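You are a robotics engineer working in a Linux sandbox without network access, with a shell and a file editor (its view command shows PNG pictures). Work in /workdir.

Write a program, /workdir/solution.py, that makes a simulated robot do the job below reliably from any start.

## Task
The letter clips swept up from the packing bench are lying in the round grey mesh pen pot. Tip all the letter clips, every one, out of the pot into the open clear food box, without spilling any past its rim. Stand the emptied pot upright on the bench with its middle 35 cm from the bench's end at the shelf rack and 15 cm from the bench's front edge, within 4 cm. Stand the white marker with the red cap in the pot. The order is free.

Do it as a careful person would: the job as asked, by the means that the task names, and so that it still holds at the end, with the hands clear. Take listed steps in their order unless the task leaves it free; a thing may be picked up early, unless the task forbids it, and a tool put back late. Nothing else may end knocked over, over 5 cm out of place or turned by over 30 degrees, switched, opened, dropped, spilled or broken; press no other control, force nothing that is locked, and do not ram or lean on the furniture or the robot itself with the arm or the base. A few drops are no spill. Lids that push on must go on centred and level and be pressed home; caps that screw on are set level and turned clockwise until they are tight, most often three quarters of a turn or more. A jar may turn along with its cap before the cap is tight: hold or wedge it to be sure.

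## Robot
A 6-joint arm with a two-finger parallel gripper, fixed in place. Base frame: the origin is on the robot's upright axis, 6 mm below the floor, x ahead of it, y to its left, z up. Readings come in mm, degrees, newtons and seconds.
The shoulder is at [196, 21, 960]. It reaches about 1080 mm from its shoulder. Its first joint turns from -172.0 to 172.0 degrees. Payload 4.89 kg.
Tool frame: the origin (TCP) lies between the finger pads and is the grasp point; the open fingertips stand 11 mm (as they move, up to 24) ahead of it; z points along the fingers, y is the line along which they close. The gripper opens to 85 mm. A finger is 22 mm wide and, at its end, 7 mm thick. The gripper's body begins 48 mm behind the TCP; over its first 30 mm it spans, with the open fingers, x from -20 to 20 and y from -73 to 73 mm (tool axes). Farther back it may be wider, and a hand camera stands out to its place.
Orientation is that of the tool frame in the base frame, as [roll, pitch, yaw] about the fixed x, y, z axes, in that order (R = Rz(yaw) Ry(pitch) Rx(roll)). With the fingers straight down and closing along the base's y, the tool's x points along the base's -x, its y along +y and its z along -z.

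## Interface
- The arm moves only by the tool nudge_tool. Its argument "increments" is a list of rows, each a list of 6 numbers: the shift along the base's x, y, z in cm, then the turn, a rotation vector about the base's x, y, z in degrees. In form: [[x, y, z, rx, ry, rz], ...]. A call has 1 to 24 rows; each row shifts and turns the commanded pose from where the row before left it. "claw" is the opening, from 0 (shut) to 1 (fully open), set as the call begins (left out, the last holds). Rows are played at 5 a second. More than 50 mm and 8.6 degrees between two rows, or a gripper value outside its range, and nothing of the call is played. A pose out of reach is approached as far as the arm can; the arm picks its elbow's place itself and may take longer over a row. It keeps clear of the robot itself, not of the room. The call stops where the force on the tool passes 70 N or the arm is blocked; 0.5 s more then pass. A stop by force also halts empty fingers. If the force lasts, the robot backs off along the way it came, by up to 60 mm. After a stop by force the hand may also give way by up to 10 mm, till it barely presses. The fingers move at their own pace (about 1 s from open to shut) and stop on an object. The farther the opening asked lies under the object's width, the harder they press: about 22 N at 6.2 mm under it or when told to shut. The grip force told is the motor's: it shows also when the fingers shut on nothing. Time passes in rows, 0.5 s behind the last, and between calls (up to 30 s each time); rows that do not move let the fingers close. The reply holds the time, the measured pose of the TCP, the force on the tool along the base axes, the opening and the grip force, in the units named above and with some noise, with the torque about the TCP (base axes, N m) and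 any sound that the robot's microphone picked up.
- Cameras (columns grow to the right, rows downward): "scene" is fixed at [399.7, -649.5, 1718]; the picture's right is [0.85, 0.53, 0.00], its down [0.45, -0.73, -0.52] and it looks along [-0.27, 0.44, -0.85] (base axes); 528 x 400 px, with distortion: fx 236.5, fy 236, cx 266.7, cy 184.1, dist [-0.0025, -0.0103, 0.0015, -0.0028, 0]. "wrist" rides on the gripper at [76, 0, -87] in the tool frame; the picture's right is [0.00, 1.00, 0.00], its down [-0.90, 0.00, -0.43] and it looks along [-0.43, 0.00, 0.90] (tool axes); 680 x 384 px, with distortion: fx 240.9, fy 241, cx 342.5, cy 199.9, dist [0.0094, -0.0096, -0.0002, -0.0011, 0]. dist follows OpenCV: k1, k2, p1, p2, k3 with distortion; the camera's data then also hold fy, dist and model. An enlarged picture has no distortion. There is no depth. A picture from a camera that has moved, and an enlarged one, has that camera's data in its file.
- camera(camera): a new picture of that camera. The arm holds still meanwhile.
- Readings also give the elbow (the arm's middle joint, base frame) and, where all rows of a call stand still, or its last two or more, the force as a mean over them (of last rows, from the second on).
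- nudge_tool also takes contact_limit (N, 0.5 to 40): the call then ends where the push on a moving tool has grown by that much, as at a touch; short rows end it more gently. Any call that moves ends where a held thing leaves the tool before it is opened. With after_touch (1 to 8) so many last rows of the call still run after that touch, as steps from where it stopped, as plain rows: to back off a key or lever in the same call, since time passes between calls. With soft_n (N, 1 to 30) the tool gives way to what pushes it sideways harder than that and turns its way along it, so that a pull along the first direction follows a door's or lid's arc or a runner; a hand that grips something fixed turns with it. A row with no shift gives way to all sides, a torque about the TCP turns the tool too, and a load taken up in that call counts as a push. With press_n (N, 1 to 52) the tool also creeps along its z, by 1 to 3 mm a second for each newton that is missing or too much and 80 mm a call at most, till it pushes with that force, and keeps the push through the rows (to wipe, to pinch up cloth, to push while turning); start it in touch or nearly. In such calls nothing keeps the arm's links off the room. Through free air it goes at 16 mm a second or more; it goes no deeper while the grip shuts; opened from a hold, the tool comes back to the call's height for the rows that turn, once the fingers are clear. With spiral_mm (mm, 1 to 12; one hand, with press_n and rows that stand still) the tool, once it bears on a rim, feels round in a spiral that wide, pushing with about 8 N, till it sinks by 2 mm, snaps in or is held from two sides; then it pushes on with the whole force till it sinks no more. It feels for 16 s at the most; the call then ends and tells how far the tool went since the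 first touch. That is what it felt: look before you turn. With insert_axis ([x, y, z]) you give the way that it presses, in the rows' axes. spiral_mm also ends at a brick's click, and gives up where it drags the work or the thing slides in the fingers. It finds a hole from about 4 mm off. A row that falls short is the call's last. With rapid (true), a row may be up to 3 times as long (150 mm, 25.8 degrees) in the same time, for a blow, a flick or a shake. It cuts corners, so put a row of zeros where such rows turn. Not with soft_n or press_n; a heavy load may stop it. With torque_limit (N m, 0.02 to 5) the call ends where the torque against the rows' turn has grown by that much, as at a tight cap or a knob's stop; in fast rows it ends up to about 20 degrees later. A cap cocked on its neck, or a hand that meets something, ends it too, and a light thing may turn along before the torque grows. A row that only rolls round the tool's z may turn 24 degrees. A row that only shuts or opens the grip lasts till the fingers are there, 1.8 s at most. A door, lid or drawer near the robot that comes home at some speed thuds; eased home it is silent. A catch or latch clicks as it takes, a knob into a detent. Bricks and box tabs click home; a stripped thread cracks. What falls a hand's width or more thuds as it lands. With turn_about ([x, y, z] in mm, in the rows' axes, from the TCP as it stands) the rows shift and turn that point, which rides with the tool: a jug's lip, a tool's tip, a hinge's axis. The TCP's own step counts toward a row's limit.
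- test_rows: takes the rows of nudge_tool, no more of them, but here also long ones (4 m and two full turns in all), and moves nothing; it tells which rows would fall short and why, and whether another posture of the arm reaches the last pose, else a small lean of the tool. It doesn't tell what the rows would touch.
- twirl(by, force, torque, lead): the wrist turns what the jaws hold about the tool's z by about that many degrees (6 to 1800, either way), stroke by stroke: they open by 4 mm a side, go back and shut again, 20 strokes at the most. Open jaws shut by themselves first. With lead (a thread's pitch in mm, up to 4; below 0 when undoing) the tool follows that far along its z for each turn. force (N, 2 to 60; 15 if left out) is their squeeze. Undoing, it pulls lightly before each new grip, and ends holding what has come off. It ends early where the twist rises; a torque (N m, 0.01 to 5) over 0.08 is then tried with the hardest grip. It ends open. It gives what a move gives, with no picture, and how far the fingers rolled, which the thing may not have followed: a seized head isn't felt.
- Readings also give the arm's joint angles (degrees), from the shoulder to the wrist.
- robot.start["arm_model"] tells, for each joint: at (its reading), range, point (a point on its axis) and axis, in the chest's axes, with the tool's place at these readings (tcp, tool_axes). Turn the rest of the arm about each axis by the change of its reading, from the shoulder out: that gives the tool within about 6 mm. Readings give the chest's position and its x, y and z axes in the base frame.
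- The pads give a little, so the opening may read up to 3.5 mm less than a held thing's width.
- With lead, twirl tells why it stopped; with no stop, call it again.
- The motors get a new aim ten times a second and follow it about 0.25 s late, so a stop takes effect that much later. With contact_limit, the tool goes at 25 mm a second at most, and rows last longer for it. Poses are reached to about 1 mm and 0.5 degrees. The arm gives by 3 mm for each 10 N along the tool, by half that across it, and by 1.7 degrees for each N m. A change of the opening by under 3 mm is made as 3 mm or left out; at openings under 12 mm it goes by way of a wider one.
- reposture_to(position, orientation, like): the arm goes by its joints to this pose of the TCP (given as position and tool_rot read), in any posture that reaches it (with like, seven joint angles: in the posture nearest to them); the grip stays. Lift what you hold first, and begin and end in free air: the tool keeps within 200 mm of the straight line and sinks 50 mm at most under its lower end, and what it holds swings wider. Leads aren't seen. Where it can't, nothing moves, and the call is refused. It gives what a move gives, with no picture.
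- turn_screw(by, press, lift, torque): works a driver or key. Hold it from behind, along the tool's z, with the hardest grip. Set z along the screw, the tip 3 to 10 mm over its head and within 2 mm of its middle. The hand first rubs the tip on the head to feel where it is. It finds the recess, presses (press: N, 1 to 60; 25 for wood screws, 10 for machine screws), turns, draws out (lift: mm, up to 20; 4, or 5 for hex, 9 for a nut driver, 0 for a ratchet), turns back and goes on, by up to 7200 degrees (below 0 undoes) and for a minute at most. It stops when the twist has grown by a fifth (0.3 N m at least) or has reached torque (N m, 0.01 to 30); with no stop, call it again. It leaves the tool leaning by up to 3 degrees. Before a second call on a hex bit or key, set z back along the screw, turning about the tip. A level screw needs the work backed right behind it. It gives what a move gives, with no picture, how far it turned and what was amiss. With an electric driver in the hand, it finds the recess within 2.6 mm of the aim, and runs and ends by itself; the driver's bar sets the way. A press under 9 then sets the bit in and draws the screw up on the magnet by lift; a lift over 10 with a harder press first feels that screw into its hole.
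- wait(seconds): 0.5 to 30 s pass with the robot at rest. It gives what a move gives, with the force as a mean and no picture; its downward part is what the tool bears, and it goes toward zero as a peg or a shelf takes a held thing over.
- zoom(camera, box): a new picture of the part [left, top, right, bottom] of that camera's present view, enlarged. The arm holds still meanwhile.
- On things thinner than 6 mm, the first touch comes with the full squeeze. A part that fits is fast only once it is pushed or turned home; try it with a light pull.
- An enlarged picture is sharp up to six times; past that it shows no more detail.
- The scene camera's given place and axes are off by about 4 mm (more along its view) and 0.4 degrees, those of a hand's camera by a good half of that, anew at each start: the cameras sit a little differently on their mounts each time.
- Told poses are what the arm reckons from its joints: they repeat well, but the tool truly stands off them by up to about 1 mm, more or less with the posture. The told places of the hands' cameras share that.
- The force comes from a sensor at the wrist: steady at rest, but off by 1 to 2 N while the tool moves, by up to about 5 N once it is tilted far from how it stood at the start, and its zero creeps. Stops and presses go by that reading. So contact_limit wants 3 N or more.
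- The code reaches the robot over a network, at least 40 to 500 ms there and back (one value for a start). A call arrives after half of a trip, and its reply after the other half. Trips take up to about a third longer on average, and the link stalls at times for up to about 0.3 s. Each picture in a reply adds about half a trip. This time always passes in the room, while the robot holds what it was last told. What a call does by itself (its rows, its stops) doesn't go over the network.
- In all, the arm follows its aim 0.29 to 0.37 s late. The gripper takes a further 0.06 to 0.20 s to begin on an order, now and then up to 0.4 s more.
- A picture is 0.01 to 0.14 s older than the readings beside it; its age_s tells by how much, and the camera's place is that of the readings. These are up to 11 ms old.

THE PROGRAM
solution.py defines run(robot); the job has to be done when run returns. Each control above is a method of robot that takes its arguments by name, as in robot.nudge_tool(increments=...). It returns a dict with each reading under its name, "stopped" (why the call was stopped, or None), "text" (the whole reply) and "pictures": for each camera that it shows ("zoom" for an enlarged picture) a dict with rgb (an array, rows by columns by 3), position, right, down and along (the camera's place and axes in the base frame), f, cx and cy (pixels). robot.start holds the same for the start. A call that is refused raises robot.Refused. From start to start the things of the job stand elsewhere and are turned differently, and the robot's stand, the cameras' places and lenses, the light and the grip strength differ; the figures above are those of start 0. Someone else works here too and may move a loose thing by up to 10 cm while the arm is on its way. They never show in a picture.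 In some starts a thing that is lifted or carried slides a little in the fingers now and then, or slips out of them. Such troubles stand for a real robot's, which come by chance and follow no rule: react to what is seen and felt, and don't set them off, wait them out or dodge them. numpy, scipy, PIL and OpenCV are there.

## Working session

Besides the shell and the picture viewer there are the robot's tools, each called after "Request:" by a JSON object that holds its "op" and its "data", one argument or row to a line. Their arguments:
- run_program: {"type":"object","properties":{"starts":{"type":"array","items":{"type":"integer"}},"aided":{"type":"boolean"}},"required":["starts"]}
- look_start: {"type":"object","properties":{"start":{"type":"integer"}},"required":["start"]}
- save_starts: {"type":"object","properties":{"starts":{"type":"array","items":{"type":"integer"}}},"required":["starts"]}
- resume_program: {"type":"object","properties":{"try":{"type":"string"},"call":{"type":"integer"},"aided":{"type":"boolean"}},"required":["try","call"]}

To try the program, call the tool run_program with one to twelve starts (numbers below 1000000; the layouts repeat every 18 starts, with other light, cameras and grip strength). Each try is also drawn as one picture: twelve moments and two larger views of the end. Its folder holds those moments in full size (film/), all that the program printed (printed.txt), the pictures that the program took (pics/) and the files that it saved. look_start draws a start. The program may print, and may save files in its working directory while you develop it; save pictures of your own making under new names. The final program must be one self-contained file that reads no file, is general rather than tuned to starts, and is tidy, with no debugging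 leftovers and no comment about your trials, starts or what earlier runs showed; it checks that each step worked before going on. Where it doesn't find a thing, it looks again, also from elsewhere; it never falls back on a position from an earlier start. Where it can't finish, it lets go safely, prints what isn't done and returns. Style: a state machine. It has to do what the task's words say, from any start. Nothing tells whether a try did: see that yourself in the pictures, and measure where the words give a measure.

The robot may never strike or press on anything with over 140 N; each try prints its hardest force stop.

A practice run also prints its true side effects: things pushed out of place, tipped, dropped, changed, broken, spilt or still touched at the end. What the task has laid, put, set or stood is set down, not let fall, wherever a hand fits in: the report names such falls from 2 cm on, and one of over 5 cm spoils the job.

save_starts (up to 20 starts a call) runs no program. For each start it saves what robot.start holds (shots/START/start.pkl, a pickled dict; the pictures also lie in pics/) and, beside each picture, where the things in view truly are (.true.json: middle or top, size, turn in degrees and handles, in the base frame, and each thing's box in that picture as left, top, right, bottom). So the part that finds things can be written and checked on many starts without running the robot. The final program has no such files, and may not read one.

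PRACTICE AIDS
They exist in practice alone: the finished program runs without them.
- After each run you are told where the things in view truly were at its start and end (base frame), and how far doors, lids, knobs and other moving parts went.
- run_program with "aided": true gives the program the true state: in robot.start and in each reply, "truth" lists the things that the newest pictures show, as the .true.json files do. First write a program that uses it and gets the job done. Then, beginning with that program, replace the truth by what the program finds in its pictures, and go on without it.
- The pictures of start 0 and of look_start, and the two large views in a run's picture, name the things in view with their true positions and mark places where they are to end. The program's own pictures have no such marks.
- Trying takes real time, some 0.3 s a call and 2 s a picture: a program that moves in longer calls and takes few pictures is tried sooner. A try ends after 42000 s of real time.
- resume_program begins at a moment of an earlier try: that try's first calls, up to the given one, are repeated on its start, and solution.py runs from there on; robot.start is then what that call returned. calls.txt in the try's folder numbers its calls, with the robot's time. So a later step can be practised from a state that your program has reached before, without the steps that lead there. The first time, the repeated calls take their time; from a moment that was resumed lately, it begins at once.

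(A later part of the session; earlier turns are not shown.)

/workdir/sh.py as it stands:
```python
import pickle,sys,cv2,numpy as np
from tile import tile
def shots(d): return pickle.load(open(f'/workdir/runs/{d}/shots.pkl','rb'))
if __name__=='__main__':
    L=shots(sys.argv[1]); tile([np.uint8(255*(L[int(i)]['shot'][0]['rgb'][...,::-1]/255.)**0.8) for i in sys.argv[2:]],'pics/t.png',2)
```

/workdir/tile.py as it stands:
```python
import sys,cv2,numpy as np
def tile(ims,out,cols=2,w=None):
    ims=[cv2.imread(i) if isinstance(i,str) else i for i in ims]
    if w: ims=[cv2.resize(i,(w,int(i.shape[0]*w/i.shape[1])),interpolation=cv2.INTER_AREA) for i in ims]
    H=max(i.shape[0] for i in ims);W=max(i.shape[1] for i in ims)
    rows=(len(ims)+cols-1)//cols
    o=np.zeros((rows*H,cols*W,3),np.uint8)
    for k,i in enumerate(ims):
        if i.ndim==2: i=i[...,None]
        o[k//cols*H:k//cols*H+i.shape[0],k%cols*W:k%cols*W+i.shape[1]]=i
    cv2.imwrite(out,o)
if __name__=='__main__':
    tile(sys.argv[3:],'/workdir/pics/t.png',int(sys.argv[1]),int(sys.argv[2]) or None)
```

View /workdir/runs/025_start38/film.png

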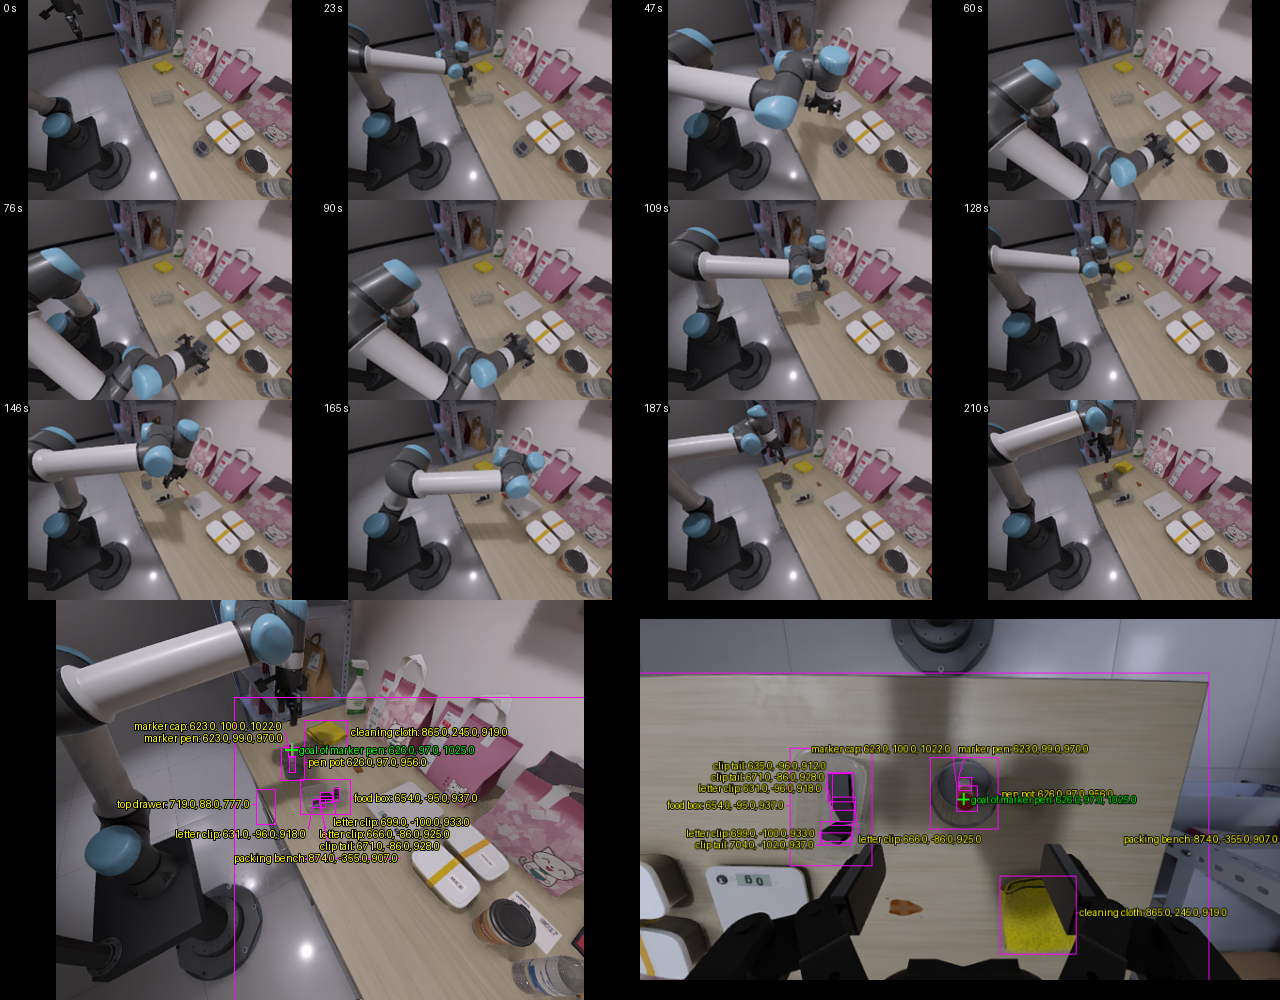

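Request:
{"op": "run_program", "data": {
  "starts": [39,40,41,42,43,44,45,46,47,48,49,50]
}}

```text
start 39: the program ran to its end; ended at 163 s after 69 calls; force stops 0; side effects: none; picture: runs/026_start39/film.png
truly, at the start (base frame, mm): pen pot middle [454.0, -351.0, 961.0], turned -179.0 degrees; food box middle [703.0, -64.0, 943.0], turned -88.0 degrees; letter clip middle [454.0, -353.0, 935.0], turned -179.0 degrees; letter clip middle [454.0, -353.0, 948.0], turned -179.0 degrees; packing bench top [818.0, -373.0, 912.0], turned -97.0 degrees; marker pen middle [822.0, -91.0, 921.0], turned -7.0 degrees; clip tail middle [454.0, -349.0, 953.0], turned to -0.0 degrees (shut 0.0, open 22.0)
truly, at the end (base frame, mm): pen pot middle [609.0, 103.0, 961.0], turned 159.0 degrees; food box middle [703.0, -65.0, 943.0], turned -88.0 degrees; letter clip middle [686.0, -65.0, 930.0], turned -1.0 degrees; letter clip middle [716.0, -56.0, 923.0], turned 169.0 degrees; letter clip middle [711.0, -107.0, 923.0], turned -75.0 degrees; packing bench top [818.0, -373.0, 912.0], turned -97.0 degrees; marker pen middle [607.0, 103.0, 976.0], turned 68.0 degrees; marker cap middle [608.0, 104.0, 1028.0], turned 68.0 degrees; clip tail middle [689.0, -61.0, 926.0], turned to -0.0 degrees (shut 0.0, open 22.0); clip tail middle [716.0, -60.0, 918.0], turned to -0.0 degrees (shut 0.0, open 22.0); clip tail middle [715.0, -106.0, 918.0], turned to -0.0 degrees (shut 0.0, open 22.0); cleaning cloth middle [870.0, 225.0, 925.0], its own corners [[800.0, 301.0, 915.0], [795.0, 288.0, 921.0], [788.0, 290.0, 927.0], [809.0, 301.0, 933.0]], 28% lying open
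truly, parts that move: clip tail turns from 0 (shut) to 22 (open) degrees: -0 at the start, -0 to -0 on the way, -0 at the end; kitchen scale tare button slides from 0 (shut) to 2 (open) mm: -0 at the start, -0 to -0 on the way, -0 at the end; top drawer slides from 0 (shut) to 475 (open) mm: 0 at the start, 0 to 0 on the way, 0 at the end; clip tail turns from 0 (shut) to 22 (open) degrees: -0 at the start, -0 to -0 on the way, -0 at the end; clip tail turns from 0 (shut) to 22 (open) degrees: -0 at the start, -0 to -0 on the way, -0 at the end; clip tail turns from 0 (shut) to 22 (open) degrees: -0 at the start, -0 to -0 on the way, -0 at the end
The job is done.
goal [612.1 100.8 912.2]

start 40: the program ran to its end; ended at 147 s after 68 calls; force stops 0; side effects: none; picture: runs/026_start40/film.png
truly, at the start (base frame, mm): pen pot middle [586.0, -431.0, 958.0], turned -43.0 degrees; food box middle [669.0, -205.0, 939.0], turned -5.0 degrees; letter clip middle [587.0, -430.0, 919.0], turned -43.0 degrees; letter clip middle [587.0, -430.0, 932.0], turned -43.0 degrees; letter clip middle [587.0, -430.0, 944.0], turned -43.0 degrees; packing bench top [869.0, -413.0, 909.0], turned -95.0 degrees; marker pen middle [862.0, -131.0, 918.0], turned -5.0 degrees
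truly, at the end (base frame, mm): pen pot middle [647.0, 53.0, 958.0], turned -5.0 degrees; food box middle [669.0, -205.0, 939.0], turned -5.0 degrees; letter clip middle [662.0, -213.0, 935.0], turned 110.0 degrees; letter clip middle [635.0, -215.0, 935.0], turned 24.0 degrees; letter clip middle [628.0, -193.0, 919.0], turned 114.0 degrees; packing bench top [869.0, -413.0, 909.0], turned -95.0 degrees; marker pen middle [647.0, 54.0, 973.0], turned 66.0 degrees; marker cap middle [647.0, 55.0, 1025.0], turned 66.0 degrees; clip tail middle [632.0, -191.0, 924.0], turned to -0.0 degrees (shut 0.0, open 22.0); clip tail middle [667.0, -212.0, 931.0], turned to -0.0 degrees (shut 0.0, open 22.0); clip tail middle [637.0, -220.0, 931.0], turned to -0.0 degrees (shut 0.0, open 22.0); cleaning cloth middle [897.0, 187.0, 921.0], its own corners [[824.0, 260.0, 912.0], [820.0, 246.0, 918.0], [812.0, 248.0, 923.0], [833.0, 260.0, 930.0]], 28% lying open; top drawer middle [742.0, 39.0, 779.0], slid to 0.0 (shut 0.0, open 475.0)
truly, parts that move: clip tail turns from 0 (shut) to 22 (open) degrees: -0 at the start, -0 to -0 on the way, -0 at the end; top drawer slides from 0 (shut) to 475 (open) mm: 0 at the start, 0 to 0 on the way, 0 at the end; second drawer slides from 0 (shut) to 475 (open) mm: 0 at the start, 0 to 0 on the way, 0 at the end; kitchen scale tare button slides from 0 (shut) to 2 (open) mm: -0 at the start, -0 to -0 on the way, -0 at the end; clip tail turns from 0 (shut) to 22 (open) degrees: -0 at the start, -0 to -0 on the way, -0 at the end; clip tail turns from 0 (shut) to 22 (open) degrees: -0 at the start, -0 to -0 on the way, -0 at the end; clip tail turns from 0 (shut) to 22 (open) degrees: -0 at the start, -0 to -0 on the way, -0 at the end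; clip tail turns from 0 (shut) to 22 (open) degrees: -0 at the start, -0 to -0 on the way, -0 at the end
The job is done.
goal [648.2  53.3 908.7]

start 41: the program ran to its end; ended at 155 s after 68 calls; force stops 0; side effects: none; picture: runs/026_start41/film.png
truly, at the start (base frame, mm): pen pot middle [550.0, -119.0, 955.0], turned 108.0 degrees; food box middle [731.0, -27.0, 936.0], turned 3.0 degrees; letter clip middle [548.0, -120.0, 916.0], turned 108.0 degrees; letter clip middle [548.0, -120.0, 928.0], turned 108.0 degrees; letter clip middle [548.0, -120.0, 941.0], turned 108.0 degrees; packing bench top [898.0, -314.0, 906.0], turned -91.0 degrees; marker pen middle [874.0, -33.0, 915.0], turned -1.0 degrees
truly, at the end (base frame, mm): pen pot middle [646.0, 137.0, 955.0], turned 132.0 degrees; food box middle [730.0, -28.0, 936.0], turned 3.0 degrees; letter clip middle [742.0, -43.0, 945.0], turned -113.0 degrees; letter clip middle [735.0, -21.0, 918.0], turned -101.0 degrees; letter clip middle [688.0, -23.0, 916.0], turned -125.0 degrees; packing bench top [898.0, -314.0, 906.0], turned -91.0 degrees; marker pen middle [645.0, 136.0, 969.0], turned 74.0 degrees; marker cap middle [645.0, 137.0, 1021.0], turned 74.0 degrees; clip tail middle [685.0, -21.0, 921.0], turned to -0.0 degrees (shut 0.0, open 22.0); clip tail middle [747.0, -46.0, 948.0], turned to -0.0 degrees (shut 0.0, open 22.0); clip tail middle [738.0, -21.0, 912.0], turned to -0.0 degrees (shut 0.0, open 22.0); cleaning cloth middle [890.0, 286.0, 918.0], its own corners [[812.0, 355.0, 909.0], [809.0, 341.0, 915.0], [801.0, 343.0, 920.0], [821.0, 355.0, 927.0]], 28% lying open; top drawer middle [743.0, 129.0, 776.0], slid to 0.0 (shut 0.0, open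 475.0)
truly, parts that move: clip tail turns from 0 (shut) to 22 (open) degrees: -0 at the start, -0 to -0 on the way, -0 at the end; top drawer slides from 0 (shut) to 475 (open) mm: 0 at the start, 0 to 0 on the way, 0 at the end; second drawer slides from 0 (shut) to 475 (open) mm: 0 at the start, 0 to 0 on the way, 0 at the end; kitchen scale tare button slides from 0 (shut) to 2 (open) mm: -0 at the start, -0 to -0 on the way, -0 at the end; clip tail turns from 0 (shut) to 22 (open) degrees: -0 at the start, -0 to -0 on the way, -0 at the end; clip tail turns from 0 (shut) to 22 (open) degrees: -0 at the start, -0 to -0 on the way, -0 at the end; clip tail turns from 0 (shut) to 22 (open) degrees: -0 at the start, -0 to -0 on the way, -0 at the end
The job is done.
goal [645.9 138.6 905.7]

start 42: the program ran to its end; ended at 163 s after 69 calls; force stops 0; side effects: none; picture: runs/026_start42/film.png
truly, at the start (base frame, mm): pen pot middle [554.0, -349.0, 968.0], turned 143.0 degrees; food box middle [696.0, -159.0, 949.0], turned 99.0 degrees; letter clip middle [553.0, -351.0, 928.0], turned 143.0 degrees; letter clip middle [553.0, -351.0, 941.0], turned 143.0 degrees; letter clip middle [553.0, -351.0, 954.0], turned 143.0 degrees; packing bench top [923.0, -386.0, 919.0], turned -93.0 degrees; marker pen middle [907.0, -104.0, 928.0], turned -3.0 degrees
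truly, at the end (base frame, mm): pen pot middle [684.0, 73.0, 968.0], turned 111.0 degrees; food box middle [697.0, -161.0, 949.0], turned 99.0 degrees; letter clip middle [692.0, -119.0, 928.0], turned -178.0 degrees; letter clip middle [704.0, -169.0, 930.0], turned -5.0 degrees; letter clip middle [704.0, -208.0, 930.0], turned -95.0 degrees; packing bench top [923.0, -386.0, 919.0], turned -93.0 degrees; marker pen middle [685.0, 74.0, 982.0], turned 68.0 degrees; marker cap middle [685.0, 75.0, 1034.0], turned 68.0 degrees; clip tail middle [692.0, -115.0, 934.0], turned to -0.0 degrees (shut 0.0, open 22.0); clip tail middle [704.0, -165.0, 924.0], turned to -0.0 degrees (shut 0.0, open 22.0); clip tail middle [708.0, -208.0, 924.0], turned to -0.0 degrees (shut 0.0, open 22.0); cleaning cloth middle [934.0, 214.0, 931.0], its own corners [[859.0, 286.0, 922.0], [855.0, 272.0, 927.0], [847.0, 274.0, 933.0], [868.0, 286.0, 939.0]], 28% lying open; top drawer middle [783.0, 62.0, 789.0], slid to 0.0 (shut 0.0, open 475.0)
truly, parts that move: clip tail turns from 0 (shut) to 22 (open) degrees: -0 at the start, -0 to -0 on the way, -0 at the end; top drawer slides from 0 (shut) to 475 (open) mm: 0 at the start, 0 to 0 on the way, 0 at the end; second drawer slides from 0 (shut) to 475 (open) mm: 0 at the start, 0 to 0 on the way, 0 at the end; kitchen scale tare button slides from 0 (shut) to 2 (open) mm: -0 at the start, -0 to -0 on the way, -0 at the end; clip tail turns from 0 (shut) to 22 (open) degrees: -0 at the start, -0 to -0 on the way, -0 at the end; clip tail turns from 0 (shut) to 22 (open) degrees: -0 at the start, -0 to -0 on the way, -0 at the end; clip tail turns from 0 (shut) to 22 (open) degrees: -0 at the start, -0 to -0 on the way, -0 at the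 end
The job is done.
goal [685.7  72.3 918.3]

start 43: the program ran to its end; ended at 250 s after 131 calls; force stops 0; side effects: none; picture: runs/026_start43/film.png
truly, at the start (base frame, mm): pen pot middle [614.0, -382.0, 950.0], turned 93.0 degrees; food box middle [707.0, -5.0, 931.0], turned 64.0 degrees; letter clip middle [612.0, -382.0, 910.0], turned 93.0 degrees; letter clip middle [612.0, -382.0, 923.0], turned 93.0 degrees; letter clip middle [612.0, -382.0, 936.0], turned 93.0 degrees; packing bench top [868.0, -299.0, 901.0], turned -89.0 degrees; marker pen middle [833.0, -19.0, 910.0], turned 1.0 degrees
truly, at the end (base frame, mm): pen pot middle [603.0, 145.0, 950.0], turned 70.0 degrees; food box middle [701.0, 3.0, 931.0], turned 58.0 degrees; letter clip middle [730.0, 36.0, 912.0], turned 1.0 degrees; letter clip middle [709.0, -12.0, 918.0], turned -39.0 degrees; letter clip middle [679.0, -36.0, 910.0], turned -39.0 degrees; packing bench top [868.0, -299.0, 901.0], turned -89.0 degrees; marker pen middle [601.0, 145.0, 964.0], turned 29.0 degrees; marker cap middle [602.0, 145.0, 1016.0], turned 29.0 degrees; clip tail middle [730.0, 40.0, 906.0], turned to -0.0 degrees (shut 0.0, open 22.0); clip tail middle [708.0, -14.0, 924.0], turned to -0.0 degrees (shut 0.0, open 22.0); clip tail middle [676.0, -40.0, 916.0], turned to -0.0 degrees (shut 0.0, open 22.0); cleaning cloth middle [837.0, 300.0, 913.0], its own corners [[757.0, 366.0, 904.0], [754.0, 352.0, 909.0], [746.0, 353.0, 915.0], [766.0, 367.0, 921.0]], 28% lying open; top drawer middle [697.0, 138.0, 771.0], slid to 0.0 (shut 0.0, open 475.0)
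truly, parts that move: clip tail turns from 0 (shut) to 22 (open) degrees: -0 at the start, -0 to -0 on the way, -0 at the end; top drawer slides from 0 (shut) to 475 (open) mm: 0 at the start, 0 to 0 on the way, 0 at the end; second drawer slides from 0 (shut) to 475 (open) mm: 0 at the start, 0 to 0 on the way, 0 at the end; kitchen scale tare button slides from 0 (shut) to 2 (open) mm: -0 at the start, -0 to -0 on the way, -0 at the end; clip tail turns from 0 (shut) to 22 (open) degrees: -0 at the start, -0 to -0 on the way, -0 at the end; clip tail turns from 0 (shut) to 22 (open) degrees: -0 at the start, -0 to -0 on the way, -0 at the end; clip tail turns from 0 (shut) to 22 (open) degrees: -0 at the start, -0 to -0 on the way, -0 at the end; clip tail turns from 0 (shut) to 22 (open) degrees: -0 at the start, -0 to -0 on the way, -0 at the end
Setback in take_marker: the marker slipped out of the fingers
Setback in take_marker: the fingers met something above the bench
Setback in take_marker: the fingers met something above the bench
Setback in take_marker: the fingers met something above the bench
Setback in take_marker: the marker slipped out of the fingers
Setback in take_marker: the marker slipped out of the fingers
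The job is done.
goal [602.2 144.9 900.6]

start 44: the program ran to its end; ended at 151 s after 67 calls; force stops 0; side effects: none; picture: runs/026_start44/film.png
truly, at the start (base frame, mm): pen pot middle [624.0, -158.0, 956.0], turned -110.0 degrees; food box middle [605.0, 55.0, 937.0], turned 170.0 degrees; packing bench top [859.0, -271.0, 907.0], turned -91.0 degrees; marker pen middle [833.0, 10.0, 916.0], turned -1.0 degrees; clip tail middle [622.0, -157.0, 948.0], turned to -0.0 degrees (shut 0.0, open 22.0)
truly, at the end (base frame, mm): pen pot middle [608.0, 180.0, 956.0], turned -80.0 degrees; food box middle [604.0, 56.0, 937.0], turned 170.0 degrees; letter clip middle [641.0, 57.0, 926.0], turned 97.0 degrees; letter clip middle [600.0, 65.0, 924.0], turned 58.0 degrees; letter clip middle [562.0, 69.0, 917.0], turned -45.0 degrees; packing bench top [859.0, -271.0, 907.0], turned -91.0 degrees; marker pen middle [604.0, 181.0, 971.0], turned 77.0 degrees; marker cap middle [605.0, 182.0, 1023.0], turned 77.0 degrees; clip tail middle [605.0, 62.0, 928.0], turned to -0.0 degrees (shut 0.0, open 22.0); clip tail middle [559.0, 66.0, 922.0], turned to -0.0 degrees (shut 0.0, open 22.0); clip tail middle [636.0, 58.0, 922.0], turned to -0.0 degrees (shut 0.0, open 22.0); cleaning cloth middle [846.0, 329.0, 920.0], its own corners [[769.0, 398.0, 910.0], [765.0, 383.0, 916.0], [758.0, 385.0, 922.0], [777.0, 398.0, 928.0]], 28% lying open; top drawer middle [701.0, 171.0, 777.0], slid to 0.0 (shut 0.0, open 475.0)
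truly, parts that move: clip tail turns from 0 (shut) to 22 (open) degrees: -0 at the start, -0 to -0 on the way, -0 at the end; top drawer slides from 0 (shut) to 475 (open) mm: 0 at the start, 0 to 0 on the way, 0 at the end; second drawer slides from 0 (shut) to 475 (open) mm: 0 at the start, 0 to 0 on the way, 0 at the end; clip tail turns from 0 (shut) to 22 (open) degrees: -0 at the start, -0 to -0 on the way, -0 at the end; clip tail turns from 0 (shut) to 22 (open) degrees: -0 at the start, -0 to -0 on the way, -0 at the end; kitchen scale tare button slides from 0 (shut) to 2 (open) mm: -0 at the start, -0 to -0 on the way, -0 at the end; clip tail turns from 0 (shut) to 22 (open) degrees: -0 at the start, -0 to -0 on the way, -0 at the end; clip tail turns from 0 (shut) to 22 (open) degrees: -0 at the start, -0 to -0 on the way, -0 at the end
The job is done.
goal [608.4 182.1 907. ]

start 45: the program ran to its end; ended at 295 s after 138 calls; force stops 0; side effects: none; picture: runs/026_start45/film.png
truly, at the start (base frame, mm): pen pot middle [613.0, -249.0, 952.0], turned 12.0 degrees; food box middle [625.0, -81.0, 934.0], turned 140.0 degrees; letter clip middle [613.0, -247.0, 913.0], turned 12.0 degrees; letter clip middle [613.0, -247.0, 926.0], turned 12.0 degrees; letter clip middle [613.0, -247.0, 939.0], turned 12.0 degrees; packing bench top [900.0, -194.0, 903.0], turned -83.0 degrees; marker pen middle [836.0, 81.0, 912.0], turned 7.0 degrees
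truly, at the end (base frame, mm): pen pot middle [588.0, 220.0, 952.0], turned 54.0 degrees; food box middle [624.0, -81.0, 934.0], turned 140.0 degrees; letter clip middle [652.0, -92.0, 914.0], turned 86.0 degrees; letter clip middle [613.0, -106.0, 929.0], turned -37.0 degrees; letter clip middle [594.0, -71.0, 914.0], turned 39.0 degrees; packing bench top [900.0, -194.0, 903.0], turned -83.0 degrees; marker pen middle [809.0, 27.0, 921.0], turned 6.0 degrees; marker cap middle [816.0, -24.0, 930.0], turned 6.0 degrees; kitchen scale tare button middle [811.0, -171.0, 922.0], slid to -0.0 (shut 0.0, open 2.0); kitchen scale middle [890.0, -106.0, 912.0], turned -83.0 degrees; clip tail middle [616.0, -101.0, 933.0], turned to -0.0 degrees (shut 0.0, open 22.0); clip tail middle [591.0, -68.0, 909.0], turned to -0.0 degrees (shut 0.0, open 22.0); order slip middle [1085.0, 29.0, 1039.0], its own corners [[1055.0, 48.0, 930.0], [1054.0, -9.0, 929.0], [1129.0, 12.0, 1144.0], [1124.0, 69.0, 1144.0]], 40% lying open; taped box of rice middle [841.0, -332.0, 929.0], turned -80.0 degrees; taped box of noodles middle [970.0, -316.0, 929.0], turned -87.0 degrees; bag of order nine middle [1142.0, -43.0, 1047.0]
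truly, parts that move: clip tail turns from 0 (shut) to 22 (open) degrees: -0 at the start, -0 to -0 on the way, -0 at the end; top drawer slides from 0 (shut) to 475 (open) mm: 0 at the start, 0 to 0 on the way, 0 at the end; second drawer slides from 0 (shut) to 475 (open) mm: 0 at the start, 0 to 0 on the way, 0 at the end; kitchen scale tare button slides from 0 (shut) to 2 (open) mm: -0 at the start, -0 to -0 on the way, -0 at the end; clip tail turns from 0 (shut) to 22 (open) degrees: -0 at the start, -0 to -0 on the way, -0 at the end; clip tail turns from 0 (shut) to 22 (open) degrees: -0 at the start, -0 to -0 on the way, -0 at the end; clip tail turns from 0 (shut) to 22 (open) degrees: -0 at the start, -0 to -0 on the way, -0 at the end
Setback in take_marker: the marker slipped out of the fingers
Setback in take_marker: the fingers met something above the bench
Setback in take_marker: the fingers met something above the bench
Setback in take_marker: the fingers met something above the bench
Setback in take_marker: the fingers met something above the bench
Setback in take_marker: the fingers met something above the bench
Setback in take_marker: the fingers met something above the bench
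Setback in take_marker: the fingers met something above the bench
Setback in take_marker: the fingers met something above the bench
Setback in take_marker: the fingers met something above the bench
Giving up: too many attempts at take_marker
Not done: standing the marker in the pot
goal [587.5 220.2 903.1]

start 46: the program ran to its end; ended at 151 s after 67 calls; force stops 0; side effects: none; picture: runs/026_start46/film.png
truly, at the start (base frame, mm): pen pot middle [539.0, -391.0, 950.0], turned -145.0 degrees; food box middle [584.0, -209.0, 931.0], turned -39.0 degrees; letter clip middle [541.0, -392.0, 911.0], turned -145.0 degrees; letter clip middle [541.0, -392.0, 923.0], turned -145.0 degrees; letter clip middle [541.0, -392.0, 936.0], turned -145.0 degrees; packing bench top [917.0, -338.0, 901.0], turned -92.0 degrees; marker pen middle [896.0, -57.0, 910.0], turned -2.0 degrees
truly, at the end (base frame, mm): pen pot middle [670.0, 118.0, 950.0], turned -92.0 degrees; food box middle [584.0, -209.0, 931.0], turned -39.0 degrees; letter clip middle [596.0, -239.0, 912.0], turned 43.0 degrees; letter clip middle [585.0, -197.0, 912.0], turned 135.0 degrees; letter clip middle [538.0, -183.0, 927.0], turned 43.0 degrees; packing bench top [917.0, -338.0, 901.0], turned -92.0 degrees; marker pen middle [668.0, 117.0, 964.0], turned 69.0 degrees; marker cap middle [669.0, 119.0, 1016.0], turned 69.0 degrees; cleaning cloth middle [916.0, 262.0, 913.0], its own corners [[840.0, 332.0, 904.0], [836.0, 318.0, 910.0], [829.0, 320.0, 915.0], [849.0, 332.0, 921.0]], 28% lying open; top drawer middle [768.0, 107.0, 771.0], slid to 0.0 (shut 0.0, open 475.0); clip tail middle [543.0, -188.0, 926.0], turned to -0.0 degrees (shut 0.0, open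 22.0); clip tail middle [582.0, -200.0, 907.0], turned to -0.0 degrees (shut 0.0, open 22.0); clip tail middle [594.0, -237.0, 907.0], turned to -0.0 degrees (shut 0.0, open 22.0)
truly, parts that move: clip tail turns from 0 (shut) to 22 (open) degrees: -0 at the start, -0 to -0 on the way, -0 at the end; clip tail turns from 0 (shut) to 22 (open) degrees: -0 at the start, -0 to -0 on the way, -0 at the end; clip tail turns from 0 (shut) to 22 (open) degrees: -0 at the start, -0 to -0 on the way, -0 at the end; top drawer slides from 0 (shut) to 475 (open) mm: 0 at the start, 0 to 0 on the way, 0 at the end; second drawer slides from 0 (shut) to 475 (open) mm: 0 at the start, 0 to 0 on the way, 0 at the end; kitchen scale tare button slides from 0 (shut) to 2 (open) mm: -0 at the start, -0 to -0 on the way, -0 at the end; clip tail turns from 0 (shut) to 22 (open) degrees: -0 at the start, -0 to -0 on the way, -0 at the end; clip tail turns from 0 (shut) to 22 (open) degrees: -0 at the start, -0 to -0 on the way, -0 at the end
The job is done.
goal [669.9 118.6 900.5]

start 47: the program ran to its end; ended at 154 s after 69 calls; force stops 0; side effects: none; picture: runs/026_start47/film.png
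truly, at the start (base frame, mm): pen pot middle [538.0, -358.0, 958.0], turned -163.0 degrees; food box middle [743.0, -3.0, 939.0], turned -75.0 degrees; letter clip middle [538.0, -360.0, 918.0], turned -163.0 degrees; letter clip middle [538.0, -360.0, 931.0], turned -163.0 degrees; letter clip middle [538.0, -360.0, 944.0], turned -163.0 degrees; packing bench top [874.0, -295.0, 909.0], turned -91.0 degrees; marker pen middle [847.0, -14.0, 918.0], turned -1.0 degrees
truly, at the end (base frame, mm): pen pot middle [620.0, 158.0, 958.0], turned 174.0 degrees; food box middle [743.0, -4.0, 939.0], turned -74.0 degrees; letter clip middle [741.0, -7.0, 920.0], turned 117.0 degrees; letter clip middle [750.0, -36.0, 929.0], turned 118.0 degrees; letter clip middle [765.0, -55.0, 938.0], turned 66.0 degrees; packing bench top [874.0, -295.0, 909.0], turned -91.0 degrees; marker pen middle [620.0, 160.0, 972.0], turned 75.0 degrees; marker cap middle [620.0, 161.0, 1024.0], turned 75.0 degrees; clip tail middle [737.0, -9.0, 914.0], turned to -0.0 degrees (shut 0.0, open 22.0); clip tail middle [751.0, -29.0, 931.0], turned to -0.0 degrees (shut 0.0, open 22.0); clip tail middle [766.0, -51.0, 943.0], turned to -0.0 degrees (shut 0.0, open 22.0); cleaning cloth middle [860.0, 305.0, 921.0], its own corners [[782.0, 373.0, 912.0], [778.0, 359.0, 917.0], [771.0, 361.0, 923.0], [790.0, 374.0, 929.0]], 28% lying open; top drawer middle [715.0, 147.0, 779.0], slid to 0.0 (shut 0.0, open 475.0)
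truly, parts that move: clip tail turns from 0 (shut) to 22 (open) degrees: -0 at the start, -0 to -0 on the way, -0 at the end; clip tail turns from 0 (shut) to 22 (open) degrees: -0 at the start, -0 to -0 on the way, -0 at the end; clip tail turns from 0 (shut) to 22 (open) degrees: -0 at the start, -0 to -0 on the way, -0 at the end; top drawer slides from 0 (shut) to 475 (open) mm: 0 at the start, 0 to 0 on the way, 0 at the end; second drawer slides from 0 (shut) to 475 (open) mm: 0 at the start, 0 to 0 on the way, 0 at the end; kitchen scale tare button slides from 0 (shut) to 2 (open) mm: -0 at the start, -0 to -0 on the way, -0 at the end; clip tail turns from 0 (shut) to 22 (open) degrees: -0 at the start, -0 to -0 on the way, -0 at the end; clip tail turns from 0 (shut) to 22 (open) degrees: -0 at the start, -0 to -0 on the way, -0 at the end
The job is done.
goal [620.1 158.9 908.4]

start 48: the program ran to its end; ended at 168 s after 68 calls; force stops 0; side effects: none; picture: runs/026_start48/film.png
truly, at the start (base frame, mm): pen pot middle [663.0, -373.0, 950.0], turned 89.0 degrees; food box middle [578.0, 19.0, 931.0], turned -177.0 degrees; letter clip middle [661.0, -373.0, 911.0], turned 89.0 degrees; letter clip middle [661.0, -373.0, 924.0], turned 89.0 degrees; letter clip middle [661.0, -373.0, 936.0], turned 89.0 degrees; packing bench top [900.0, -323.0, 901.0], turned -93.0 degrees; marker pen middle [886.0, -41.0, 910.0], turned -3.0 degrees
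truly, at the end (base frame, mm): pen pot middle [667.0, 138.0, 950.0], turned 122.0 degrees; food box middle [577.0, 20.0, 931.0], turned -177.0 degrees; letter clip middle [585.0, 14.0, 912.0], turned -103.0 degrees; letter clip middle [536.0, 30.0, 927.0], turned -77.0 degrees; letter clip middle [522.0, 15.0, 927.0], turned -85.0 degrees; packing bench top [900.0, -323.0, 901.0], turned -93.0 degrees; marker pen middle [665.0, 139.0, 965.0], turned 71.0 degrees; marker cap middle [666.0, 140.0, 1017.0], turned 71.0 degrees; clip tail middle [538.0, 31.0, 933.0], turned to -0.0 degrees (shut 0.0, open 22.0); clip tail middle [589.0, 13.0, 907.0], turned to -0.0 degrees (shut 0.0, open 22.0); clip tail middle [524.0, 15.0, 933.0], turned to -0.0 degrees (shut 0.0, open 22.0); cleaning cloth middle [913.0, 277.0, 913.0], its own corners [[838.0, 348.0, 904.0], [834.0, 334.0, 910.0], [827.0, 336.0, 915.0], [847.0, 348.0, 922.0]], 28% lying open; top drawer middle [761.0, 125.0, 771.0], slid to 0.0 (shut 0.0, open 475.0)
truly, parts that move: clip tail turns from 0 (shut) to 22 (open) degrees: -0 at the start, -0 to -0 on the way, -0 at the end; top drawer slides from 0 (shut) to 475 (open) mm: 0 at the start, 0 to 0 on the way, 0 at the end; second drawer slides from 0 (shut) to 475 (open) mm: 0 at the start, 0 to 0 on the way, 0 at the end; kitchen scale tare button slides from 0 (shut) to 2 (open) mm: -0 at the start, -0 to -0 on the way, -0 at the end; clip tail turns from 0 (shut) to 22 (open) degrees: -0 at the start, -0 to -0 on the way, -0 at the end; clip tail turns from 0 (shut) to 22 (open) degrees: -0 at the start, -0 to -0 on the way, -0 at the end; clip tail turns from 0 (shut) to 22 (open) degrees: -0 at the start, -0 to -0 on the way, -0 at the end
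The job is done.
goal [666.9 138.4 901.1]

start 49: the program ran to its end; ended at 148 s after 67 calls; force stops 0; side effects: none; picture: runs/026_start49/film.png
truly, at the start (base frame, mm): pen pot middle [679.0, -460.0, 967.0], turned 36.0 degrees; food box middle [653.0, -66.0, 948.0], turned 166.0 degrees; letter clip middle [678.0, -459.0, 928.0], turned 36.0 degrees; letter clip middle [678.0, -459.0, 941.0], turned 36.0 degrees; letter clip middle [678.0, -459.0, 954.0], turned 36.0 degrees; packing bench top [921.0, -285.0, 918.0], turned -87.0 degrees; marker pen middle [875.0, -6.0, 927.0], turned 3.0 degrees
truly, at the end (base frame, mm): pen pot middle [633.0, 149.0, 967.0], turned 91.0 degrees; food box middle [652.0, -66.0, 948.0], turned 166.0 degrees; letter clip middle [656.0, -91.0, 943.0], turned 59.0 degrees; letter clip middle [672.0, -62.0, 929.0], turned -137.0 degrees; letter clip middle [614.0, -59.0, 928.0], turned 154.0 degrees; packing bench top [921.0, -285.0, 918.0], turned -87.0 degrees; marker pen middle [631.0, 150.0, 982.0], turned 72.0 degrees; marker cap middle [632.0, 152.0, 1034.0], turned 72.0 degrees; clip tail middle [615.0, -55.0, 933.0], turned to -0.0 degrees (shut 0.0, open 22.0); clip tail middle [660.0, -87.0, 946.0], turned to -0.0 degrees (shut 0.0, open 22.0); clip tail middle [675.0, -65.0, 924.0], turned to -0.0 degrees (shut 0.0, open 22.0); cleaning cloth middle [865.0, 313.0, 931.0], its own corners [[783.0, 375.0, 921.0], [780.0, 361.0, 927.0], [773.0, 362.0, 933.0], [792.0, 376.0, 939.0]], 28% lying open; top drawer middle [732.0, 145.0, 788.0], slid to 0.0 (shut 0.0, open 475.0)
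truly, parts that move: clip tail turns from 0 (shut) to 22 (open) degrees: -0 at the start, -0 to -0 on the way, -0 at the end; top drawer slides from 0 (shut) to 475 (open) mm: 0 at the start, 0 to 0 on the way, 0 at the end; second drawer slides from 0 (shut) to 475 (open) mm: 0 at the start, 0 to 0 on the way, 0 at the end; kitchen scale tare button slides from 0 (shut) to 2 (open) mm: -0 at the start, -0 to -0 on the way, -0 at the end; clip tail turns from 0 (shut) to 22 (open) degrees: -0 at the start, -0 to -0 on the way, -0 at the end; clip tail turns from 0 (shut) to 22 (open) degrees: -0 at the start, -0 to -0 on the way, -0 at the end; clip tail turns from 0 (shut) to 22 (open) degrees: -0 at the start, -0 to -0 on the way, -0 at the end
The job is done.
goal [634.1 149.  918. ]

start 50: the program ran to its end; ended at 163 s after 68 calls; force stops 0; side effects: none; picture: runs/026_start50/film.png
truly, at the start (base frame, mm): pen pot middle [680.0, -187.0, 961.0], turned 148.0 degrees; food box middle [598.0, -20.0, 943.0], turned -178.0 degrees; letter clip middle [679.0, -188.0, 922.0], turned 148.0 degrees; letter clip middle [679.0, -188.0, 935.0], turned 148.0 degrees; letter clip middle [679.0, -188.0, 948.0], turned 148.0 degrees; packing bench top [945.0, -276.0, 912.0], turned -89.0 degrees; marker pen middle [911.0, 4.0, 921.0], turned 1.0 degrees
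truly, at the end (base frame, mm): pen pot middle [677.0, 164.0, 961.0], turned -177.0 degrees; food box middle [597.0, -20.0, 943.0], turned -178.0 degrees; letter clip middle [644.0, -20.0, 923.0], turned -84.0 degrees; letter clip middle [603.0, -35.0, 930.0], turned -85.0 degrees; letter clip middle [552.0, -22.0, 922.0], turned -94.0 degrees; packing bench top [945.0, -276.0, 912.0], turned -89.0 degrees; marker pen middle [675.0, 165.0, 976.0], turned 72.0 degrees; marker cap middle [675.0, 166.0, 1028.0], turned 72.0 degrees; clip tail middle [648.0, -20.0, 918.0], turned to -0.0 degrees (shut 0.0, open 22.0); clip tail middle [609.0, -35.0, 926.0], turned to -0.0 degrees (shut 0.0, open 22.0); clip tail middle [548.0, -22.0, 927.0], turned to -0.0 degrees (shut 0.0, open 22.0); cleaning cloth middle [916.0, 324.0, 925.0], its own corners [[836.0, 390.0, 915.0], [833.0, 376.0, 921.0], [826.0, 377.0, 927.0], [845.0, 390.0, 933.0]], 28% lying open; top drawer middle [775.0, 162.0, 782.0], slid to 0.0 (shut 0.0, open 475.0)
truly, parts that move: clip tail turns from 0 (shut) to 22 (open) degrees: -0 at the start, -0 to -0 on the way, -0 at the end; top drawer slides from 0 (shut) to 475 (open) mm: 0 at the start, 0 to 0 on the way, 0 at the end; second drawer slides from 0 (shut) to 475 (open) mm: 0 at the start, 0 to 0 on the way, 0 at the end; kitchen scale tare button slides from 0 (shut) to 2 (open) mm: -0 at the start, -0 to -0 on the way, -0 at the end; clip tail turns from 0 (shut) to 22 (open) degrees: -0 at the start, -0 to -0 on the way, -0 at the end; clip tail turns from 0 (shut) to 22 (open) degrees: -0 at the start, -0 to -0 on the way, -0 at the end; clip tail turns from 0 (shut) to 22 (open) degrees: -0 at the start, -0 to -0 on the way, -0 at the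 end
The job is done.
goal [677.9 163.9 912.4]
```

```bash
cd /workdir && for r in 025_start38 026_start45; do echo $r; sed -n '/== take_marker/,$p' runs/$r/log.txt | head -34 | cut -c1-125; done; echo 43; sed -n '/== take_marker/,$p' runs/026_start43/log.txt | cut -c1-105 | grep -v 'pic\|confirm' | head -90
```

```text
025_start38
== take_marker
  t148.7 [ 827.8 -137.9 1036. ] 90 10 w 85.1 F [-0.3, 0.6, 0.4]  
   pic 17
     match marker 0.74 [847.7 -82.8 906.6] az89
  t151.4 [ 846.9 -132.7  962.3] 89 35 w 42.9 F [-1.4, 1.4, 0.3]  
   pic 18
     match marker 0.74 [848.3 -82.  906.6] az89
   confirm marker . -> [0.5 1.  0. ]
  t155.6 [ 847.2 -130.3  931. ] 89 35 w 42.9 F [-0.7, 1.7, 1.6] stopped in row 13: the force on the tool changed by as much a
  t156.7 [ 846.9 -130.2  935.2] 89 35 w 42.9 F [-0.9, 1.9, 0.4]  
  t159.6 [ 846.5 -130.9  935.1] 89 35 w 20.9 F [-0.9, 1.8, 0.8]  
  t160.9 [ 846.4 -131.   954.8] 89 35 w 20.9 F [-0.9, 2.0, 0.1]  
  t162.5 [ 790.5 -122.5 1072. ] 89 35 w 0.0 F [-1.0, 1.5, 1.3] stopped in row 5: the held thing left the tool; the commanded 
== recover
== take_marker
  t168.0 [ 827.9 -139.2 1036.9] 89 10 w 85.1 F [-0.2, 0.5, 0.3]  
   pic 19
     match marker 0.72 [814.3 -90.2 906.6] az92
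  t170.7 [ 816.  -140.   961.9] 92 35 w 42.9 F [-0.6, 1.8, 0.8]  
   pic 20
     match marker 0.74 [813.9 -88.8 906.6] az92
   confirm marker . -> [-0.5  1.   0. ]
  t174.8 [ 815.7 -138.7  931. ] 92 35 w 42.9 F [-0.6, 2.0, 1.3] stopped in row 13: the force on the tool changed by as much a
  t176.0 [ 815.7 -138.9  934.9] 92 35 w 42.9 F [-0.9, 1.8, 1.0]  
  t178.5 [ 815.7 -138.9  934.9] 92 35 w 19.4 F [-0.8, 1.8, 0.8]  
  t179.8 [ 815.5 -138.9  954.8] 92 35 w 19.4 F [-0.6, 1.9, 0.1]  
  t182.2 [ 737.7 -125.5 1151.5] 92 35 w 19.4 F [-0.6, 1.6, 0.6]  
   pic 21
     follow 0.66 [ 17.1   1.  120.2] -52.5
== stand_marker
  t187.2 [ 627.7   97.5 1151.8] 157 -20 w 19.4 F [0.7, -0.7, -0.9]  
   pic 22
     follow 0.61 [ 18.1   0.6 120.7] -51.0
     match standing_pot 0.56 [627.8  95.9 906.6] az0
026_start45
== take_marker
  t122.2 [ 837.2   11.9 1032.9] 97 10 w 85.0 F [0.1, 0.0, 1.0]  
   pic 14
     match marker 0.76 [835.   72.4 903.1] az97
  t125.3 [841.2  23.3 958.9] 97 35 w 42.3 F [0.6, -0.6, 1.3]  
   pic 15
     match marker 0.76 [835.   72.8 903.1] az98
   confirm marker . -> [-1.  0.  0.]
  t129.7 [840.6  23.5 927.6] 97 35 w 42.3 F [0.9, -0.4, 2.5] stopped in row 13: the force on the tool changed by as much as w
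  t130.9 [840.7  23.3 931.9] 97 35 w 42.3 F [0.8, -0.5, 0.6]  
  t133.6 [840.7  23.3 931.7] 97 35 w 21.3 F [0.4, -0.6, 1.0]  
  t135.0 [840.4  23.3 951.5] 97 35 w 21.3 F [0.6, -0.6, 0.1]  
  t136.8 [ 784.    21.2 1103.7] 98 35 w 0.0 F [0.9, -0.3, 0.7] stopped in row 5: the held thing left the tool; the commanded 
== recover
== take_marker
  t142.4 [ 842.2   13.5 1033.8] 97 10 w 85.0 F [0.4, -0.4, 0.6]  
   pic 16
     match marker 0.66 [807.6   8.8 903.1] az96
  t145.4 [812.6 -40.8 958.3] 96 35 w 43.0 F [0.5, -0.2, 0.9]  
   pic 17
     match marker 0.74 [808.6  12.8 903.1] az96
   confirm marker . -> [-0.5  3.   0. ]
  t148.7 [812.1 -37.7 945.5] 96 35 w 43.0 F [0.8, -0.3, 2.3] stopped in row 8: the force on the tool changed by as much as wa
== recover
  t154.2 [812.1 -37.6 945.5] 96 35 w 73.1 F [0.3, -0.4, 1.3]  
  t156.1 [815.1 -71.3 994.6] 96 35 w 73.1 F [0.2, -0.3, 0.6]  
== take_marker
  t159.3 [ 814.1  -51.6 1033. ] 96 10 w 85.0 F [0.6, -0.2, 0.8]  
   pic 18
     match marker 0.73 [808.2  10.2 903.1] az97
  t162.4 [813.9 -39.1 958.7] 97 35 w 42.7 F [0.6, -0.8, 0.8]  
   pic 19
     match marker 0.74 [808.2  12.6 903.1] az96
   confirm marker . -> [1.  2.5 0. ]
43
== take_marker
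  t115.9 [ 831.1  -89.3 1030.6] 91 10 w 85.3 F [-0.4, -1.0, 0.4]  
     match marker 0.70 [831.9 -27.1 900.6] az91
  t118.0 [832.6 -77.  956.3] 91 35 w 42.3 F [-0.9, -1.9, 0.0]  
     match marker 0.71 [832.5 -26.9 900.6] az91
  t121.7 [834.4 -75.8 925.1] 91 35 w 42.3 F [-0.6, -0.8, 1.1] stopped in row 14: the force on the tool ch
  t122.6 [834.  -75.7 929.2] 91 35 w 42.3 F [-0.5, -1.0, -0.4]  
  t125.0 [834.  -75.7 929.2] 91 35 w 20.9 F [-0.7, -1.2, -0.2]  
  t126.2 [834.  -75.6 949. ] 91 35 w 20.9 F [-0.2, -1.4, -0.7]  
  t128.2 [ 764.6  -70.  1145.8] 91 35 w 0.0 F [-0.5, -1.3, -0.3] stopped in row 6: the held thing left th
== recover
== take_marker
  t133.1 [ 833.2  -87.  1030.3] 91 10 w 85.3 F [-0.4, -0.4, 0.1]  
     match marker 0.69 [811.9 -65.7 900.6] az37
  t136.2 [771.4 -95.1 955.8] 37 35 w 42.3 F [0.4, -1.2, -0.3]  
     match marker 0.72 [811.5 -65.1 900.6] az37
  t138.2 [772.3 -95.  949.1] 37 35 w 42.3 F [0.5, -1.8, 0.6] stopped in row 5: the force on the tool chan
== recover
  t143.0 [772.3 -95.  949.3] 37 35 w 72.5 F [0.4, -1.7, -0.4]  
  t144.6 [ 744.8 -115.4  998.6] 37 35 w 72.5 F [-0.1, -1.5, -1.0]  
== take_marker
  t147.1 [ 763.2 -102.  1030.2] 37 10 w 85.3 F [0.7, -0.7, 0.1]  
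     match marker 0.70 [811.3 -64.3 900.6] az38
  t149.1 [772.8 -94.8 956.2] 38 35 w 42.3 F [0.4, -1.7, -0.4]  
     match marker 0.71 [811.1 -65.1 900.6] az37
  t151.1 [773.8 -96.1 948.2] 38 35 w 42.3 F [0.1, -1.9, 0.5] stopped in row 5: the force on the tool chan
== recover
  t155.9 [773.8 -96.  948.4] 38 35 w 72.5 F [0.0, -1.6, -0.2]  
  t157.5 [ 746.6 -117.5  997.6] 38 35 w 72.5 F [0.5, -1.6, -0.6]  
== take_marker
  t160.0 [ 764.4 -101.4 1030.2] 38 10 w 85.3 F [0.4, -0.3, 0.3]  
     match marker 0.70 [810.9 -65.3 900.6] az38
  t162.2 [771.4 -95.5 955.7] 38 35 w 42.3 F [-0.4, -1.7, -0.6]  
     match marker 0.71 [811.1 -64.9 900.6] az38
  t164.3 [772.9 -95.7 948.3] 38 35 w 42.3 F [0.4, -1.5, 0.7] stopped in row 6: the force on the tool chan
== recover
  t169.1 [772.9 -95.7 948.5] 38 35 w 72.5 F [0.3, -1.2, -0.3]  
  t170.8 [ 745.9 -116.6  997.4] 38 35 w 72.5 F [-0.2, -1.4, -1.3]  
== take_marker
  t173.4 [ 763.  -102.9 1030.7] 38 10 w 85.3 F [-0.4, -0.4, 0.0]  
     match marker 0.70 [810.9 -65.3 900.6] az38
  t175.4 [771.7 -95.3 955.5] 38 35 w 42.9 F [0.0, -1.4, -0.3]  
     match marker 0.71 [811.5 -65.7 900.6] az37
  t179.1 [774.1 -95.9 926. ] 38 35 w 42.9 F [-0.1, -1.2, -1.0] stopped in row 13: the force on the tool c
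  t180.0 [773.3 -96.5 930.3] 38 35 w 42.9 F [-0.3, -1.4, -1.3]  
  t182.4 [773.3 -96.5 930.3] 38 35 w 18.0 F [0.3, -1.6, -1.2]  
  t183.6 [773.1 -96.5 950.5] 38 35 w 18.0 F [0.1, -1.5, -1.1]  
  t184.2 [773.4 -96.6 958.9] 38 35 w 0.0 F [-0.2, -2.1, -1.0] stopped in row 1: the held thing left the t
== recover
  t189.2 [773.3 -96.5 958.8] 38 35 w 29.9 F [-0.3, -1.6, -0.7]  
  t190.9 [ 746.3 -118.1 1008.3] 38 35 w 29.9 F [-0.1, -1.5, -1.3]  
== take_marker
  t193.5 [ 763.3 -101.9 1030.3] 38 10 w 85.3 F [0.3, -0.6, 0.1]  
     match marker 0.70 [807.7 -66.9 900.6] az38
  t195.5 [768.9 -97.6 956.6] 38 35 w 42.9 F [0.4, -1.6, -0.5]  
     match marker 0.71 [807.7 -66.9 900.6] az38
  t199.0 [768.8 -97.  927.7] 38 35 w 42.9 F [-0.2, -1.3, -1.0] stopped in row 12: the force on the tool c
  t199.9 [768.7 -97.1 931.8] 38 35 w 42.9 F [-0.2, -1.7, -0.9]  
  t202.3 [768.7 -97.1 931.9] 38 35 w 18.3 F [0.3, -1.0, -0.8]  
  t203.5 [768.8 -97.3 952.3] 38 35 w 18.3 F [0.0, -1.6, -1.3]  
  t205.5 [ 768.4  -96.8 1145.2] 38 35 w 0.0 F [0.2, -1.9, -0.8] stopped in row 6: the held thing left the
== recover
== take_marker
  t210.3 [ 760.5 -103.7 1030. ] 38 10 w 84.7 F [-0.3, -0.6, -0.1]  
     match marker 0.68 [ 733.1 -127.1  900.6] az41
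  t212.3 [ 695.6 -159.9  957. ] 41 35 w 42.9 F [0.4, -1.6, -0.3]  
     match marker 0.71 [ 732.5 -128.1  900.6] az41
  t216.2 [ 694.7 -160.8  925. ] 41 35 w 42.9 F [0.7, -1.8, 0.4] stopped in row 14: the force on the tool 
  t217.2 [ 694.5 -160.9  929.3] 41 35 w 42.9 F [0.0, -2.1, -0.8]  
  t219.5 [ 694.5 -160.9  929.5] 41 35 w 18.0 F [-0.8, -2.2, -0.7]  
  t220.7 [ 694.5 -160.8  948.7] 41 35 w 18.0 F [-0.3, -1.3, -1.3]  
  t222.7 [ 694.6 -160.8 1145.3] 41 35 w 18.0 F [-0.2, -1.8, -1.0]  
     follow 0.63 [ 17.2   1.  119.6] -53.0
== stand_marker
  t228.5 [ 602.7  143.1 1145.4] 162 -20 w 18.0 F [0.6, -0.9, -0.9]  
  t229.7 [ 602.8  142.9 1145.7] 162 -20 w 18.0 F [0.9, -1.0, -0.4]  
     follow 0.53 [ 18.5   0.7 120.2] -53.0
     match standing_pot 0.57 [604.  143.9 900.6] az0
  t232.2 [ 586.8  149.8 1143.1] 162 -53 w 18.0 F [1.5, -0.8, -1.8]  
     follow 0.48 [ 20.   -0.3 119.9] -54.0
     match standing_pot 0.36 [604.2 144.3 900.6] az0
  t238.1 [ 585.1  150.9 1071.7] 161 -54 w 18.0 F [1.2, -0.5, -1.5]  
  t242.5 [ 585.2  150.5 1022.5] 161 -54 w 18.0 F [1.9, -0.4, -0.6] stopped in row 19: the force on the to
  t244.9 [ 585.1  150.5 1022.5] 161 -54 w 42.3 F [1.4, -0.4, -1.4]  
  t246.7 [ 539.4  165.9 1057.9] 161 -54 w 42.3 F [1.5, -0.8, -2.0]  
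== inspect
  t250.0 [ 604.2  143.8 1160.8] 180 10 w 84.7 F [-0.2, -0.2, -0.2]  
     match standing_pot 0.43 [603.4 143.1 900.6] az0
     match marker 0.16 [667.4 155.1 900.6] az16
     solid_area 266
```

```bash
cd /workdir && grep -n 'pic\|==' runs/026_start43/log.txt | sed -n '/take_marker/,$p' | sed 's/^[0-9]*://' | tr -s ' \n' ' '; echo; python3 sh.py 026_start43 15 17 25 28; cp pics/t.png pics/t1.png; python3 sh.py 026_start45 16 17; for d in runs/*/; do if [ -f $d/printed.txt ]; then n=$(grep -c 'marker slipped\|marker slid' $d/printed.txt); p=$(grep -c 'pot slipped\|pot slid' $d/printed.txt); echo -n "$(basename $d):m$n,p$p "; fi; done
```

```text
== take_marker pic 14 pic 15 == recover == take_marker pic 16 pic 17 == recover == take_marker pic 18 pic 19 == recover == take_marker pic 20 pic 21 == recover == take_marker pic 22 pic 23 == recover == take_marker pic 24 pic 25 == recover == take_marker pic 26 pic 27 pic 28 == stand_marker pic 29 pic 30 == inspect pic 31 
002_start0:m0,p0 003_start0:m0,p0 004_start0:m0,p0 005_start0:m0,p0 005_start1:m0,p0 005_start2:m0,p0 005_start3:m0,p0 006_start0:m0,p0 006_start1:m0,p0 006_start10:m0,p0 006_start11:m0,p0 006_start12:m0,p0 006_start2:m0,p0 006_start4:m0,p0 006_start5:m0,p0 006_start6:m0,p0 006_start7:m0,p0 006_start8:m0,p0 006_start9:m0,p0 007_start10:m0,p0 008_start10:m0,p1 008_start3:m0,p0 009_start10:m0,p0 009_start13:m0,p0 009_start14:m0,p0 009_start15:m0,p0 009_start16:m0,p0 009_start17:m0,p0 010_start10:m0,p0 011_start10:m0,p0 012_start13:m0,p0 012_start14:m0,p0 012_start15:m0,p0 012_start16:m0,p0 012_start17:m0,p0 012_start18:m0,p0 012_start19:m0,p0 012_start20:m0,p0 012_start22:m0,p0 012_start23:m1,p0 012_start24:m0,p0 012_start25:m0,p0 013_start17:m0,p0 014_start10:m0,p0 015_start1:m0,p1 016_start24:m0,p0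 017_start26:m1,p3 017_start27:m0,p0 017_start28:m0,p2 017_start29:m0,p0 017_start30:m0,p0 017_start31:m0,p0 017_start32:m0,p1 017_start33:m0,p1 017_start34:m0,p0 017_start35:m0,p1 017_start36:m0,p0 017_start37:m0,p0 018_start26:m0,p0 018_start28:m0,p0 018_start32:m0,p0 019_start26:m0,p0 019_start28:m0,p1 020_start27:m0,p0 020_start29:m0,p0 020_start30:m0,p0 020_start31:m0,p0 020_start34:m0,p1 020_start36:m0,p0 021_start32:m0,p0 022_start32:m0,p0 023_start28:m0,p0 024_start28:m0,p1 025_start38:m1,p1 026_start39:m0,p0 026_start40:m0,p0 026_start41:m0,p0 026_start42:m0,p0 026_start43:m3,p0 026_start44:m0,p0 026_start45:m1,p0 026_start46:m0,p0 026_start47:m0,p0 026_start48:m0,p0 026_start49:m0,p0 026_start50:m0,p0 
```

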